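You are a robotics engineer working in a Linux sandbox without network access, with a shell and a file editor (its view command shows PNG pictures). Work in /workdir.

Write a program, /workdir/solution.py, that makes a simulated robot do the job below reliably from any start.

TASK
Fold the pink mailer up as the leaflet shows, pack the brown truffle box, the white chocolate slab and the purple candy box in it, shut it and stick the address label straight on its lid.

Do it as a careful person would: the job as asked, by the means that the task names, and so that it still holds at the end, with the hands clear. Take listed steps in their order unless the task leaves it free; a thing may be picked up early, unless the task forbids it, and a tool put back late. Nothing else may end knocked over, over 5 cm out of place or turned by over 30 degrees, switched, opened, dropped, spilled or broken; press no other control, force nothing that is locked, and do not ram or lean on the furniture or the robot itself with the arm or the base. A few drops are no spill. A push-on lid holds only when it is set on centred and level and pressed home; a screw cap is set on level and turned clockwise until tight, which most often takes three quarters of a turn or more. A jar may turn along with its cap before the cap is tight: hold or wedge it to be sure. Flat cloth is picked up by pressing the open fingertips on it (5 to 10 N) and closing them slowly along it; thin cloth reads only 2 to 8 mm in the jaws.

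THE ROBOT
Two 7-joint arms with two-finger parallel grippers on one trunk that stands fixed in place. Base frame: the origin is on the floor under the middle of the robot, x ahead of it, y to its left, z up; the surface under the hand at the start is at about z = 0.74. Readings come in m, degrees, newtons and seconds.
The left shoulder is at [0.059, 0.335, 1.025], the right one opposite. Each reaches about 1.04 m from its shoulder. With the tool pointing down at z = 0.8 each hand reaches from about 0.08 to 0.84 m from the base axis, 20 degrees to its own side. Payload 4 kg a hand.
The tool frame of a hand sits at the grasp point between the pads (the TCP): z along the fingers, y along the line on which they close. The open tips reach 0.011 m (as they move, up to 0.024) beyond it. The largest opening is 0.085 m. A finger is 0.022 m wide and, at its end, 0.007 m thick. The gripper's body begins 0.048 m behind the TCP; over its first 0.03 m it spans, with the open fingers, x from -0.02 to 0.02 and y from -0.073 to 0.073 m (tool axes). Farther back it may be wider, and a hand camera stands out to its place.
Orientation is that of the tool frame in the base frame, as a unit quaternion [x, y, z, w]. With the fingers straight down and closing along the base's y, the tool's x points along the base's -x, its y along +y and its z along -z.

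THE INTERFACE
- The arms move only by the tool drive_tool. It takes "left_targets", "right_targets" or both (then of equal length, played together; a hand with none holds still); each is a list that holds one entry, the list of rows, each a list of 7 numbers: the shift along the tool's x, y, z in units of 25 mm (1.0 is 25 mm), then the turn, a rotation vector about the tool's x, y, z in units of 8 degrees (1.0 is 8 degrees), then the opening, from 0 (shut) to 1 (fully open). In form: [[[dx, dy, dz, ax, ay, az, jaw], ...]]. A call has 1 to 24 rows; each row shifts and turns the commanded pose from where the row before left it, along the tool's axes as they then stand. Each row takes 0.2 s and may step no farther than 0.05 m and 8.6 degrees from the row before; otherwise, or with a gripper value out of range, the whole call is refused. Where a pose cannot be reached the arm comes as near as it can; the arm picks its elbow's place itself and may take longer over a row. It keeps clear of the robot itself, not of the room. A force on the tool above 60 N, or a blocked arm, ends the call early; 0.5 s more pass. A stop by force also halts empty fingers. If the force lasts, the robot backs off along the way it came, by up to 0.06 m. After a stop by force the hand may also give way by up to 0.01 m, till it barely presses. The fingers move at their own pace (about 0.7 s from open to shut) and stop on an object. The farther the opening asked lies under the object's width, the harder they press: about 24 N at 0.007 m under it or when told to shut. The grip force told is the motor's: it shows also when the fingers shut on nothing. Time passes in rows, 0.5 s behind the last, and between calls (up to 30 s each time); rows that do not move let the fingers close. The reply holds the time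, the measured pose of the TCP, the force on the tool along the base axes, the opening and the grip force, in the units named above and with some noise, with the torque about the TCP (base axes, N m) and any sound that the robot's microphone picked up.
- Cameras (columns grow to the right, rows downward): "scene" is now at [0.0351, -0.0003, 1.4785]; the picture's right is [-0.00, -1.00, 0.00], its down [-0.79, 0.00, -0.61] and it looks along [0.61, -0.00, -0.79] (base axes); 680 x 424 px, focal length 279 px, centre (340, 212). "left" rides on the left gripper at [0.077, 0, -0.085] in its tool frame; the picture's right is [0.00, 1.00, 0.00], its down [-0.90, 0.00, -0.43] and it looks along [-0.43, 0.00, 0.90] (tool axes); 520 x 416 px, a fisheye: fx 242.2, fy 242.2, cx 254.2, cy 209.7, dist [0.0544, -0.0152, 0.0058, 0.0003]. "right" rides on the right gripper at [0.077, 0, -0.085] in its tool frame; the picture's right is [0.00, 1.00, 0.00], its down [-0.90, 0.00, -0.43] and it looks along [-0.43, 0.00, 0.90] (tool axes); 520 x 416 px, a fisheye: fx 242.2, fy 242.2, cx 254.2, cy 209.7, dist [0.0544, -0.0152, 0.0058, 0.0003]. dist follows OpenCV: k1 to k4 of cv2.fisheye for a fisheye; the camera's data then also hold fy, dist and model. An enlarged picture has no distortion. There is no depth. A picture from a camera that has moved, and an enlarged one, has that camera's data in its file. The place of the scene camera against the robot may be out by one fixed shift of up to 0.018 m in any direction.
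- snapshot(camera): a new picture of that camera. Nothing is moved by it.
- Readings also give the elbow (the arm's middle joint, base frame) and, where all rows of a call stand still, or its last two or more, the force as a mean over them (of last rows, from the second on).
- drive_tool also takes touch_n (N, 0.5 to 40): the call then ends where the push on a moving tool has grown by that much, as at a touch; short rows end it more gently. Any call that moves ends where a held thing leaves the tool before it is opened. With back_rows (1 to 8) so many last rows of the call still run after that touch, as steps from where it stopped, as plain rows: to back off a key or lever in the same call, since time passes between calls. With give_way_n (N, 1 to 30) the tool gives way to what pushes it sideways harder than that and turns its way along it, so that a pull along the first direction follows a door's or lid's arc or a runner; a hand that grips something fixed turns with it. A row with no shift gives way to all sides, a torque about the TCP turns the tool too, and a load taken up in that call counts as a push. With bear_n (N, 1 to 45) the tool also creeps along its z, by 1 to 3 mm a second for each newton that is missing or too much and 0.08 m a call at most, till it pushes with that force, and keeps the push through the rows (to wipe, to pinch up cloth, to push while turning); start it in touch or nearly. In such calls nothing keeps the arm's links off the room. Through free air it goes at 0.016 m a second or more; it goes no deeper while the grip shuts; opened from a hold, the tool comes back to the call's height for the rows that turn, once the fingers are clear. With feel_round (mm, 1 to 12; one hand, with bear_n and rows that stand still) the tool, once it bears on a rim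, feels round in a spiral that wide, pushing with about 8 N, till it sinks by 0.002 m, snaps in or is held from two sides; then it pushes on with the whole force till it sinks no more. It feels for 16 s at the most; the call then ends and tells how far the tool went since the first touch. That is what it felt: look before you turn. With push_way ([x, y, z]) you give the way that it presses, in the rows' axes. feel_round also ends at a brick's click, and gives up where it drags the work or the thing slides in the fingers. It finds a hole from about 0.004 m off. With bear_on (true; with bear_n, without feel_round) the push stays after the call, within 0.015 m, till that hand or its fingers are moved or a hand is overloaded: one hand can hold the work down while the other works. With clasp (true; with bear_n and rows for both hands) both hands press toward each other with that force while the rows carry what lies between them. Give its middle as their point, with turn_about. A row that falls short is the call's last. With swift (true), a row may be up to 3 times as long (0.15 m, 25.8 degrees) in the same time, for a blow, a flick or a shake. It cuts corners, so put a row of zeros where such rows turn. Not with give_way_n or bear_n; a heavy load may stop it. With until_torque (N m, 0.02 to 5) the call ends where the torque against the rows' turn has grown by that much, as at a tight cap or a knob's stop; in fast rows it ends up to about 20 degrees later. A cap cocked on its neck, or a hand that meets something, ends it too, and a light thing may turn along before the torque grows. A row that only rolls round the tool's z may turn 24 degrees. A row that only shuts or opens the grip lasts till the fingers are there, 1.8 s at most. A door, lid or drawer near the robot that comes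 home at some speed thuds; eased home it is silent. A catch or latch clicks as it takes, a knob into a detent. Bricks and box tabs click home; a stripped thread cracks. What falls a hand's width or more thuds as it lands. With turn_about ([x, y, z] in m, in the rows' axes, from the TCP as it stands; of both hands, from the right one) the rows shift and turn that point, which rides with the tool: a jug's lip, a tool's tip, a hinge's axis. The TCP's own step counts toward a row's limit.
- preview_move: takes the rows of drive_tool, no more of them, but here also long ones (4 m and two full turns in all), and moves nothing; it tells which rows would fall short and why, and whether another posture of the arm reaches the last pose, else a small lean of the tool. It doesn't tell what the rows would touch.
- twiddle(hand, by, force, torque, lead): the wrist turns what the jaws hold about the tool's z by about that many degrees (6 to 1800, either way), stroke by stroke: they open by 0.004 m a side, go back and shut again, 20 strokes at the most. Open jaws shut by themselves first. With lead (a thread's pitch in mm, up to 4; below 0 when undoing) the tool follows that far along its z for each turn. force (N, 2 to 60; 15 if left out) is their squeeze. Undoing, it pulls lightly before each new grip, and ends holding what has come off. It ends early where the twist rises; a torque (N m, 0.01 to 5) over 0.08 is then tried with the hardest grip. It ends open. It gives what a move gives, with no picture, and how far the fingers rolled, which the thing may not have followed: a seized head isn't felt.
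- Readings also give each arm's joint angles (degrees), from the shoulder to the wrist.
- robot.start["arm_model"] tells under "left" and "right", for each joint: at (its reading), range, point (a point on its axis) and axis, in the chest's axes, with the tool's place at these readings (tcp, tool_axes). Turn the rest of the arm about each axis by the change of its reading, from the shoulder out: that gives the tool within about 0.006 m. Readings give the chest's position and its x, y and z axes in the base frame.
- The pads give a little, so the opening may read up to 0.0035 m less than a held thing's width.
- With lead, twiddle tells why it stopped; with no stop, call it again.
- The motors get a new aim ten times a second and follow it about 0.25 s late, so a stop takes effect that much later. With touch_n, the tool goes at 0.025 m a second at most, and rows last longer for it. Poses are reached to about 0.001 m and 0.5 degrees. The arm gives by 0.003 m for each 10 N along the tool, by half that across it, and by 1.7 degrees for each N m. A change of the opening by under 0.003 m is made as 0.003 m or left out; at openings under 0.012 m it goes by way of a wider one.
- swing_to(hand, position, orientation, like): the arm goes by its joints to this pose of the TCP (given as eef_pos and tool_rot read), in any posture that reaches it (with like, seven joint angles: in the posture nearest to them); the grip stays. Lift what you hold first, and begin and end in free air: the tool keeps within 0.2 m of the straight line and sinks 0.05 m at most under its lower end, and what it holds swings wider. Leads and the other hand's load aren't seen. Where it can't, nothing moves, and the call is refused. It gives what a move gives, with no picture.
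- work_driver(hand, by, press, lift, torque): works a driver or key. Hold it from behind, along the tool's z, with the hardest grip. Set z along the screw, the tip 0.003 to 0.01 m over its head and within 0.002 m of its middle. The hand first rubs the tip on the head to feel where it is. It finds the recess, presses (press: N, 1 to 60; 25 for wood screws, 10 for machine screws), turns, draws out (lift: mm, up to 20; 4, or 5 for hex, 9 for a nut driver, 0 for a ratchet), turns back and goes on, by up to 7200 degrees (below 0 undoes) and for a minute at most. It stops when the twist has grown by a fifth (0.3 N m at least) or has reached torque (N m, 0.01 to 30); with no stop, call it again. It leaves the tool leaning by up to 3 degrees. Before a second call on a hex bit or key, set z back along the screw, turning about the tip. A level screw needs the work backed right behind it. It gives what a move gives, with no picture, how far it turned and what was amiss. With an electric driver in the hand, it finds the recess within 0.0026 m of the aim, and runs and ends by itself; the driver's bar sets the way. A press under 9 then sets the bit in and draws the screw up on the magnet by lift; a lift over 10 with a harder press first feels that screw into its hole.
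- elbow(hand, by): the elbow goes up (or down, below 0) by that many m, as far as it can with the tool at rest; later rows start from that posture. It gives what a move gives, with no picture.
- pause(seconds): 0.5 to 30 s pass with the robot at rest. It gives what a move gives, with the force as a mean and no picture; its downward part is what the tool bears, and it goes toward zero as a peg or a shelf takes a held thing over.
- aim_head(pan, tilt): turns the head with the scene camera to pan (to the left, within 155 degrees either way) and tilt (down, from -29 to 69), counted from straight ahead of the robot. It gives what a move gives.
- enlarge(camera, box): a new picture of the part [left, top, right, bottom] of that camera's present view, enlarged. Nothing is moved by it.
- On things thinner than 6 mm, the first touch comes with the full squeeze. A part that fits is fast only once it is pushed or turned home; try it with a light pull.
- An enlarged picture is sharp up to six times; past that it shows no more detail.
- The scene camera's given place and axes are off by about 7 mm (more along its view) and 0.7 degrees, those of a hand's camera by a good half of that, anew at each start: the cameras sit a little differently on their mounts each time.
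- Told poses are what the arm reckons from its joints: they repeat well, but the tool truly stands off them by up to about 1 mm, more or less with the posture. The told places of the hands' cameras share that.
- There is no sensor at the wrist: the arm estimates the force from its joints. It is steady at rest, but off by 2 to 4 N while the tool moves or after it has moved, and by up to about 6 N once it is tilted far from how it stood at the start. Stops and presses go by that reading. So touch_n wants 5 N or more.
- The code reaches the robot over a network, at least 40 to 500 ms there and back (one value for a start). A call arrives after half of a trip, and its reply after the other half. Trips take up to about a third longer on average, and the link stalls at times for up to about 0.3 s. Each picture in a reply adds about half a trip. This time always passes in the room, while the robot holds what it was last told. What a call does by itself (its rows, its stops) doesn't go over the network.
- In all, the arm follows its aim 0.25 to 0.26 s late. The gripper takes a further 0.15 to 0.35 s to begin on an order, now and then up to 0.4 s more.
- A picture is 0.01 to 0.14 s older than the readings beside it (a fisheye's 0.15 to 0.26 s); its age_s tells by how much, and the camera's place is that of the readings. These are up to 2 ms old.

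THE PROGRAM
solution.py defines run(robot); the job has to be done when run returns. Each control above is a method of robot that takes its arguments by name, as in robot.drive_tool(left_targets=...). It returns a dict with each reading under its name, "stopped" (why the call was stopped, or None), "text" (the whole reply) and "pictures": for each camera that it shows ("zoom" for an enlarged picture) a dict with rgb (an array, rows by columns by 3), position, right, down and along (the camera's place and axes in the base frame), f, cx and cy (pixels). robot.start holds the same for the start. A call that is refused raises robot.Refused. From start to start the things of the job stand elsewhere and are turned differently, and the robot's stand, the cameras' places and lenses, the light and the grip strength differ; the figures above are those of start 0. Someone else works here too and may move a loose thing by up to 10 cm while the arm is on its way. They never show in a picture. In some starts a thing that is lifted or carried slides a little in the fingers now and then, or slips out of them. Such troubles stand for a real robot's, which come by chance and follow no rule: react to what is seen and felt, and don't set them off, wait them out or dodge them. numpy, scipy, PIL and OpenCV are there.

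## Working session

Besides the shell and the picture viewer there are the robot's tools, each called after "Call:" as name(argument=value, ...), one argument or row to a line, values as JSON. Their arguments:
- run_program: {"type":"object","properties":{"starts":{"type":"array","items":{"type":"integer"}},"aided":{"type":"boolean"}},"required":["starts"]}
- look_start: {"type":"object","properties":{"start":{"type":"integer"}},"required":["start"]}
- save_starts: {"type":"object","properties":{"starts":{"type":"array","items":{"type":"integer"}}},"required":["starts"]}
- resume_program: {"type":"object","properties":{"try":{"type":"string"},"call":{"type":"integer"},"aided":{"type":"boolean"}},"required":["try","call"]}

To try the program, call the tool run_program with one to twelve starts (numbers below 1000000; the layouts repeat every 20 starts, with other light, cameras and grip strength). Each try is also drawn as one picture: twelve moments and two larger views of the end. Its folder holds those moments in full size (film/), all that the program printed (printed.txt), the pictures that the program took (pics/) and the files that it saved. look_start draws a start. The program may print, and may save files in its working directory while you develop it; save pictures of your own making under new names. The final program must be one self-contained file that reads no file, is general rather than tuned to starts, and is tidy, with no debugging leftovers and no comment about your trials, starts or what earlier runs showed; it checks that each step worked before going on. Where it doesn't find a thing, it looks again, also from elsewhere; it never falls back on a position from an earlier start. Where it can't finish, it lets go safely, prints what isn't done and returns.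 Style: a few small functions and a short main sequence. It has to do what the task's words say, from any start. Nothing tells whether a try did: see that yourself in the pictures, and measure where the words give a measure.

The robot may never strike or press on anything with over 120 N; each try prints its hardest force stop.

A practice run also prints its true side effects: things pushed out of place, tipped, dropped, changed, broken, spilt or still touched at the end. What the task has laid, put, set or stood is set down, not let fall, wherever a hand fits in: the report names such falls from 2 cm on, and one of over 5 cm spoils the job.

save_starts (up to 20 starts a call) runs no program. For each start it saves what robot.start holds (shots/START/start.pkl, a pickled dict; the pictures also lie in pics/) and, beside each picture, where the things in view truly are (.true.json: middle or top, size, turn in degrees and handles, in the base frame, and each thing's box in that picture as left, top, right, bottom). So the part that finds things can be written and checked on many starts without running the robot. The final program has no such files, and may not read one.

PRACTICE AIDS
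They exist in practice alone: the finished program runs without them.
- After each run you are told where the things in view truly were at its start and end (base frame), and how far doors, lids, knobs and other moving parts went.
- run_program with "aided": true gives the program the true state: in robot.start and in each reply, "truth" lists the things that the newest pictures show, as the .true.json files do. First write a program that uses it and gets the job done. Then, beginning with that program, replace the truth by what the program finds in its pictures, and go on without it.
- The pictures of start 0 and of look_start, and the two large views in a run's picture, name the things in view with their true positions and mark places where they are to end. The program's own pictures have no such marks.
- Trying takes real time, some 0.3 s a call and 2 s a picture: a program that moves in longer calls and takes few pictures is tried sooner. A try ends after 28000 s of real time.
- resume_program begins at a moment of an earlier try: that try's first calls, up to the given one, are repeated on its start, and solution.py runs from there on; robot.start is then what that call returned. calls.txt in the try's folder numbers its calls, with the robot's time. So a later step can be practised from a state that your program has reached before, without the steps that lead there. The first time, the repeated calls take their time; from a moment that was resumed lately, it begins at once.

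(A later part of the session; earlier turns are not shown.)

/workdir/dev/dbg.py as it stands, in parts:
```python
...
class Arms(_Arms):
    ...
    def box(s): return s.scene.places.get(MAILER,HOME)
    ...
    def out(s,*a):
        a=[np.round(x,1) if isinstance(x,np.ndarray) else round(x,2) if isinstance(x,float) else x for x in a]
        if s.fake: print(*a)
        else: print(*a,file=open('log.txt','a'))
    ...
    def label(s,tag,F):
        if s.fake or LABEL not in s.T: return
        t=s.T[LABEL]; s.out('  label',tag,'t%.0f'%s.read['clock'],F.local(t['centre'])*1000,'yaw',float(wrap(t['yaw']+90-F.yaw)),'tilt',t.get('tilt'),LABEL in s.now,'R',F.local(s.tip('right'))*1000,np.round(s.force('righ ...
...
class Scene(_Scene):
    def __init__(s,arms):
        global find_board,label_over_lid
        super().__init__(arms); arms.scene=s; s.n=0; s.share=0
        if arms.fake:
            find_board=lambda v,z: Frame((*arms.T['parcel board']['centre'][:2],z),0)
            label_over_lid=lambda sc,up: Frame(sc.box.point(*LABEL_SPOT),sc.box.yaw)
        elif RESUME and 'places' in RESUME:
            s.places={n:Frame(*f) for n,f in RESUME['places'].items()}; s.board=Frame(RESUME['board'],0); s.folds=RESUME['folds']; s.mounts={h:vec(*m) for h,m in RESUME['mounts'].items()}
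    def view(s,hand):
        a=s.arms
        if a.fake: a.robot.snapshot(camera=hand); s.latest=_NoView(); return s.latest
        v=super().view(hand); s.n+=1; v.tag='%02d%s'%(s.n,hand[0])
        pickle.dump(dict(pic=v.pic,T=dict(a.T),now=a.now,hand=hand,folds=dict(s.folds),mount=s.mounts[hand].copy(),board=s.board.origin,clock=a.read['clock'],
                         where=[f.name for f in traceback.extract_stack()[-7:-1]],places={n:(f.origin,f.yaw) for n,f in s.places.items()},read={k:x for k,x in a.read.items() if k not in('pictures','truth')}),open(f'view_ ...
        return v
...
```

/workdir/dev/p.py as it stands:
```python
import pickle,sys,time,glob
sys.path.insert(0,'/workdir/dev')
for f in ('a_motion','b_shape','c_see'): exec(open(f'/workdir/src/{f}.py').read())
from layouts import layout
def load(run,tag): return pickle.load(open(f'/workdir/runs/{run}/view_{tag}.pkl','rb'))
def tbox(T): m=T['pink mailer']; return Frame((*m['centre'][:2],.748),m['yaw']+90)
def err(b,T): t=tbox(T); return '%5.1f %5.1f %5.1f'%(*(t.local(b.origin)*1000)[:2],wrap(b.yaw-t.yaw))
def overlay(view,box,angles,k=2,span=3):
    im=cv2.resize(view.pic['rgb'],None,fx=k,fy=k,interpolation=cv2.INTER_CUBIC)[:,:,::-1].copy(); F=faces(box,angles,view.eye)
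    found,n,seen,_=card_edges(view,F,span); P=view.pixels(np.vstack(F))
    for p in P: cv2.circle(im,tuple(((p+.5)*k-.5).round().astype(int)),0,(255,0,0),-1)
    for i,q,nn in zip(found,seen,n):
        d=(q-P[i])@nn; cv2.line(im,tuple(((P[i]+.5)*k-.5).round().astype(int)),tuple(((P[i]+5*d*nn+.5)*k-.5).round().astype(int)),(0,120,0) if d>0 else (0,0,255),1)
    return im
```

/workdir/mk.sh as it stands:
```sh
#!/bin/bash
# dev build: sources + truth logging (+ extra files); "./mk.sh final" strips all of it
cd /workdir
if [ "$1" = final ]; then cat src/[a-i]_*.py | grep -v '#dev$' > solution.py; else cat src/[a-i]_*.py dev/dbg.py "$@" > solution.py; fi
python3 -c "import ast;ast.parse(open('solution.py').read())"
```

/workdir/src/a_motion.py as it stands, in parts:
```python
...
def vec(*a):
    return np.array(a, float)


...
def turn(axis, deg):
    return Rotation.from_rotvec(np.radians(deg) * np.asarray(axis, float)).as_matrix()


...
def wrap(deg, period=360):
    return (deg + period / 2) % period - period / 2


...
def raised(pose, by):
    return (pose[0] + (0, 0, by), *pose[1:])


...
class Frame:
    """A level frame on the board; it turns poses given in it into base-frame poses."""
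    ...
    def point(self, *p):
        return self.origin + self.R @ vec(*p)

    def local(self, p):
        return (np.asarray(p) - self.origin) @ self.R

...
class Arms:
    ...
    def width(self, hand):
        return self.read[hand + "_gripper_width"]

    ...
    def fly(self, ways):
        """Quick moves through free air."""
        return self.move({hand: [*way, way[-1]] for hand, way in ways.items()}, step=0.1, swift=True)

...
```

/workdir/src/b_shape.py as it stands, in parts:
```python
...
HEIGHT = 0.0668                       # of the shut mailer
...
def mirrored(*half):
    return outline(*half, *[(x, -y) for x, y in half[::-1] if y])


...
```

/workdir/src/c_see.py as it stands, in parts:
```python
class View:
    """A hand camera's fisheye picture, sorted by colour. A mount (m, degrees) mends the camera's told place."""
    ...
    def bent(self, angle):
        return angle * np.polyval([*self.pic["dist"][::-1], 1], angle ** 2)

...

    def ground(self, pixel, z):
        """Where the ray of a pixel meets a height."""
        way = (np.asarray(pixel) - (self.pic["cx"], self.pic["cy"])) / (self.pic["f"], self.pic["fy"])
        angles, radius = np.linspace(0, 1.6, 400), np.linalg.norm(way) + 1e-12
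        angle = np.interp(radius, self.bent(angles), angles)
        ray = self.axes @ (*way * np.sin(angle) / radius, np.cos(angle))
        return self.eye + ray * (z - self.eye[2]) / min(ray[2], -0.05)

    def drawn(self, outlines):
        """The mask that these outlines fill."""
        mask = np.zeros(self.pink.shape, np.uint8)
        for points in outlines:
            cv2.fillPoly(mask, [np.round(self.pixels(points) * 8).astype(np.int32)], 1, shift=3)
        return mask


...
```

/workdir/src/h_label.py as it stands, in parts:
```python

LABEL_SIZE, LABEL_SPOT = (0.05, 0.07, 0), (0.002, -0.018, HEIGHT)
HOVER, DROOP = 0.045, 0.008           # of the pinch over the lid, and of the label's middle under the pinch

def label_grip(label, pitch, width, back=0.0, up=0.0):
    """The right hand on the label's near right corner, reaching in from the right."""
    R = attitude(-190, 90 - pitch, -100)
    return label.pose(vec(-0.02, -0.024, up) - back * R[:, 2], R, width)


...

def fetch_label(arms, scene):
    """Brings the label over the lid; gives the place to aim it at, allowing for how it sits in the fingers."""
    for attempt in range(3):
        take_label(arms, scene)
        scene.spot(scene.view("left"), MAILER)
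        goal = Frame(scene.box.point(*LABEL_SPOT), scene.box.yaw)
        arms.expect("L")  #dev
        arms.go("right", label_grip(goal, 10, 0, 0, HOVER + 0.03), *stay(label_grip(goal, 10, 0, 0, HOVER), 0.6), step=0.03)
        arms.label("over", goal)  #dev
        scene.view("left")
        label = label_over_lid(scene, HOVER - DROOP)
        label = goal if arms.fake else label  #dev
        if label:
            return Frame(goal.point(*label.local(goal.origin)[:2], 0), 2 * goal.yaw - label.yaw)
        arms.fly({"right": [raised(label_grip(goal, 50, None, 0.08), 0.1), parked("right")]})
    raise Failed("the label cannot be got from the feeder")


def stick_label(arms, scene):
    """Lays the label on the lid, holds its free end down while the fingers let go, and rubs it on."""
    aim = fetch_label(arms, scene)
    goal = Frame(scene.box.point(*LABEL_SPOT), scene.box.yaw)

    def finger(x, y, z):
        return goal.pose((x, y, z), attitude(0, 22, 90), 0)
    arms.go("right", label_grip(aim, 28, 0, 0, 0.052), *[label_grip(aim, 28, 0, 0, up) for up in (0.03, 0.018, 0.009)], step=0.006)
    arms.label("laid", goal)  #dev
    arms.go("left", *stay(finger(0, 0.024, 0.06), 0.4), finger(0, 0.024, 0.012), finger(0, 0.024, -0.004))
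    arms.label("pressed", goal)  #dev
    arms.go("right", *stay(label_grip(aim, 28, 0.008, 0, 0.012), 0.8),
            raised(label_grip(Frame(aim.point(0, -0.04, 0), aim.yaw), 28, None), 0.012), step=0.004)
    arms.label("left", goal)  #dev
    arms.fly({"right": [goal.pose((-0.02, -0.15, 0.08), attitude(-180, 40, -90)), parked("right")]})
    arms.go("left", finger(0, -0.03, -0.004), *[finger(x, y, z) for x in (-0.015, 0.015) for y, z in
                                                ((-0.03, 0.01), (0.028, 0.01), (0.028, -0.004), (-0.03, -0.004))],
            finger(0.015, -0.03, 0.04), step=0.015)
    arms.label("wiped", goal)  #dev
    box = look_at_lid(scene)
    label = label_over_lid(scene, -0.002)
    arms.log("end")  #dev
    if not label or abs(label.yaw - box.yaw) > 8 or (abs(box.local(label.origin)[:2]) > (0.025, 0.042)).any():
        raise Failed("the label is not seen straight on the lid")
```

View /workdir/pics/s.png

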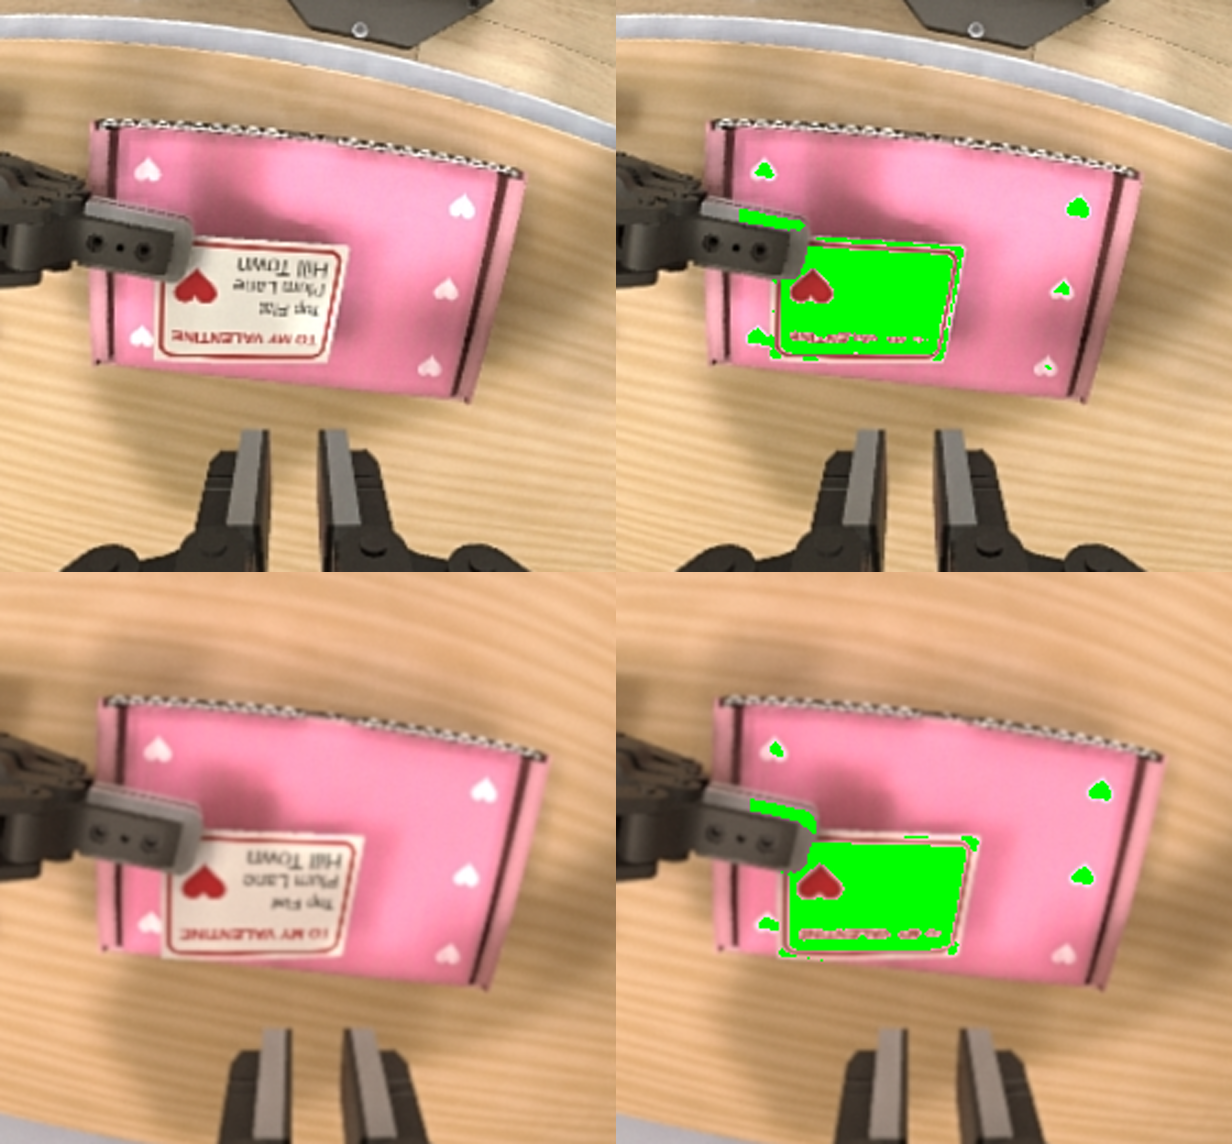

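```bash
cd /workdir; cat > /tmp/v.py <<'E'
exec(open('/workdir/dev/p.py').read())
ims=[]
def label_over_lid(view,box,up):
    lid = view.drawn([box.point(0, 0, HEIGHT) + mirrored((-0.055, 0.085), (0.065, 0.085)) @ box.R.T]) > 0
    green=view.pic['rgb'][...,1]
    level=(np.percentile(green[lid],97)+np.median(green[lid&view.pink]))/2
    print(np.percentile(green[lid],97),np.median(green[lid&view.pink]))
    white=(lid&(green>level)).astype(np.uint8)
    white=cv2.morphologyEx(white,cv2.MORPH_OPEN,np.ones((3,3)))
    patch=max(cv2.findContours(white,cv2.RETR_EXTERNAL,cv2.CHAIN_APPROX_NONE)[0],key=len)
    pts=box.local([view.ground(p,box.origin[2]+HEIGHT+up) for p in cv2.convexHull(patch)[:,0]])[:,:2]
    r=cv2.minAreaRect(pts.astype(np.float32)*1000); print(r)
    return white
for run,tag in (('047_start0','32l'),('047_start1','34l')):
    d=load(run,tag); v=View(d['pic'],d['mount']); box=Frame(*d['places']['pink mailer'])
    m=label_over_lid(v,box,0.037)>0; t=d['T']['address label']; print(box.local(t['centre'])*1000,wrap(t['yaw']+90-box.yaw))
    im=v.pic['rgb'][:,:,::-1].copy(); im2=im.copy(); im2[m]=(0,255,0)
    ims.append(np.hstack([cv2.resize(i[40:300,120:400],None,fx=1.5,fy=1.5,interpolation=cv2.INTER_CUBIC) for i in (im2,)]))
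cv2.imwrite('/workdir/pics/s.png',np.hstack(ims))
E
python3 /tmp/v.py
```

```text
231.0 137.0
((2.549795150756836, -17.253990173339844), (41.83236312866211, 62.83212661743164), 3.007939100265503)
[  2.38157534 -18.8863288  103.99937632] -0.9815626610776178
215.0 148.0
((4.543962478637695, -20.107139587402344), (40.6964111328125, 62.757362365722656), 5.2306227684021)
[  3.233823   -19.37043793 104.59976021] 1.0796608578451412
```

View /workdir/pics/s.png

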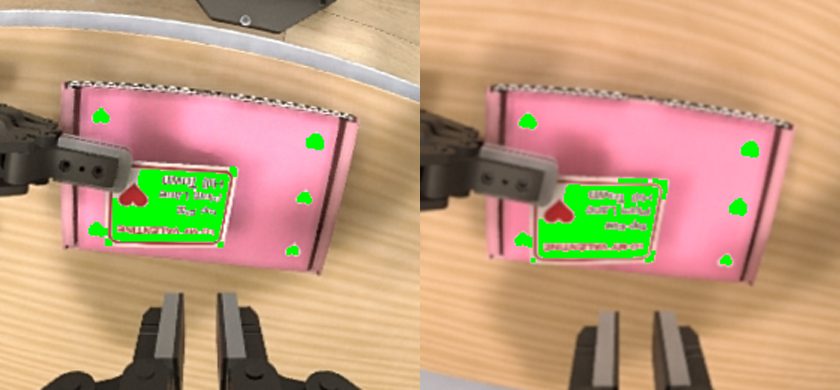

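```bash
cd /workdir; python3 - <<'E'
s=open('src/c_see.py').read()
old=s[s.index("    def ground(self, pixel, z):"):s.index("    def drawn(self")]
new='''    def meet(self, pixel, point, normal):
        """Where the ray of a pixel meets a plane."""
        way = (np.asarray(pixel) - (self.pic["cx"], self.pic["cy"])) / (self.pic["f"], self.pic["fy"])
        angles, radius = np.linspace(0, 1.6, 400), np.linalg.norm(way) + 1e-12
        angle = np.interp(radius, self.bent(angles), angles)
        ray = self.axes @ (*way * np.sin(angle) / radius, np.cos(angle))
        return self.eye + ray * ((point - self.eye) @ normal) / min(ray @ normal, -0.05)

    def ground(self, pixel, z):
        return self.meet(pixel, vec(0, 0, z), vec(0, 0, 1))

'''
open('src/c_see.py','w').write(s.replace(old,new))
s=open('src/h_label.py').read()
old=s[s.index("def label_over_lid"):s.index("def fetch_label")]
new='''def label_over_lid(view, box, up=0.0, sag=0.0):
    """Where a view shows the white inside the label's frame, at a height over the lid and sagging by an angle."""
    lid = view.drawn([box.point(0, 0, HEIGHT) + mirrored((-0.06, 0.09), (0.07, 0.09)) @ box.R.T]) > 0
    green = view.pic["rgb"][..., 1]
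    white = lid & (green > (np.percentile(green[lid], 97) + np.median(green[lid])) / 2)
    patches, _ = cv2.findContours(white.astype(np.uint8), cv2.RETR_EXTERNAL, cv2.CHAIN_APPROX_SIMPLE)
    for patch in sorted(patches, key=cv2.contourArea, reverse=True)[:3]:
        edge = [view.meet(pixel, box.point(*LABEL_SPOT) + (0, 0, up), box.R @ turn((1, 0, 0), -sag)[:, 2]) for pixel in cv2.convexHull(patch)[:, 0]]
        (x, y), sides, angle = cv2.minAreaRect(box.local(edge)[:, :2].astype(np.float32))
        if abs(np.sort(sides) - LABEL_WHITE).max() < 0.012:
            return Frame(box.point(x, y, HEIGHT), box.yaw + wrap(angle + 90 * (sides[0] > sides[1]), 180))


'''
s=s.replace(old,new).replace("LABEL_SIZE, LABEL_SPOT = (0.05, 0.07, 0), (0.002, -0.018, HEIGHT)","LABEL_WHITE, LABEL_SPOT = (0.042, 0.063), (0.002, -0.018, HEIGHT)")
open('src/h_label.py','w').write(s)
E
cat > /tmp/v.py <<'E'
exec(open('/workdir/dev/p.py').read())
exec(open('/workdir/src/h_label.py').read())
for run,tag in (('047_start0','32l'),('047_start1','34l'),('047_start0','31l'),('047_start1','33l')):
    d=load(run,tag); v=View(d['pic'],d['mount']); box=Frame(*d['places']['pink mailer'])
    t=d['T']['address label']; print(box.local(t['centre'])*1000,wrap(t['yaw']+90-box.yaw))
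    for sag in (0,15,20):
      l=label_over_lid(v,box,0.037,sag); print('  ',sag,l and (box.local(l.origin)*1000,l.yaw-box.yaw))
E
python3 /tmp/v.py
```

```text
[  2.38157534 -18.8863288  103.99937632] -0.9815626610776178
   0 (array([  2.57646479, -17.25206897,  66.8       ]), np.float64(2.977302312850952))
   15 (array([  1.86496601, -16.17383584,  66.8       ]), np.float64(-0.32044219970703125))
   20 (array([  1.77097134, -15.7868024 ,  66.8       ]), np.float64(-2.7252120971679688))
[  3.233823   -19.37043793 104.59976021] 1.0796608578451412
   0 (array([  4.25007753, -19.83305439,  66.8       ]), np.float64(6.006905555725098))
   15 (array([  3.51036154, -18.77863519,  66.8       ]), np.float64(-0.9427032470703125))
   20 (array([  3.9093066 , -18.48023199,  66.8       ]), np.float64(-1.9092330932617188))
[  34.42551758 -323.26089757  128.99937632] -3.964363053504485
   0 None
   15 None
   20 None
[ -65.38315242 -320.91981513  128.59976021] -2.97782346848021
   0 None
   15 None
   20 None
```

```bash
cd /workdir; python3 - <<'E'
s=open('src/h_label.py').read()
old=s[s.index("        scene.view(\"left\")\n        label ="):s.index("        arms.fly({\"right\": [raised(label_grip(goal, 50")]
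new='''        label = label_over_lid(scene.view("left"), scene.box, HOVER - DROOP, SAG)
        arms.label("seen", label) if label else arms.out("label MISSED")  #dev
        if label and (abs(label.yaw - goal.yaw) > 5 or np.linalg.norm(label.origin - goal.origin) > 0.007):
            return Frame(goal.point(*label.local(goal.origin)[:2], 0), 2 * goal.yaw - label.yaw)
        if label or arms.width("right") > 0.0002:
            return goal
'''
s=s.replace(old,new)
s=s.replace("HOVER, DROOP = 0.045, 0.008           # of the pinch over the lid, and of the label's middle under the pinch","HOVER, DROOP, SAG = 0.045, 0.008, 15  # the pinch over the lid; the held label's middle under the pinch, and its slope")
s=s.replace("    label = label_over_lid(scene, -0.002)\n","    label = label_over_lid(scene.latest, box)\n    arms.label(\"seen\", label) if label else arms.out(\"label MISSED\")  #dev\n")
open('src/h_label.py','w').write(s)
s=open('dev/dbg.py').read()
s=s.replace("label_over_lid=lambda sc,up: Frame(sc.box.point(*LABEL_SPOT),sc.box.yaw)","label_over_lid=lambda v,box,*a: Frame(box.point(*LABEL_SPOT),box.yaw)")
open('dev/dbg.py','w').write(s)
E
./mk.sh; python3 dev/fake.py 0 | tail -5 | cut -c1-200
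```

```text
fetch_label:1312/take_label:1289 | right tip-label feeder 8 ALL
stick_label:1339 | right tip-RLW 1 ALL
stick_label:1339 | right tip-RWT 2 ALL
stick_label:1339 | right tip-RIW 2 ALL
stick_label:1339 | right tip-ROW 2 ALL
```

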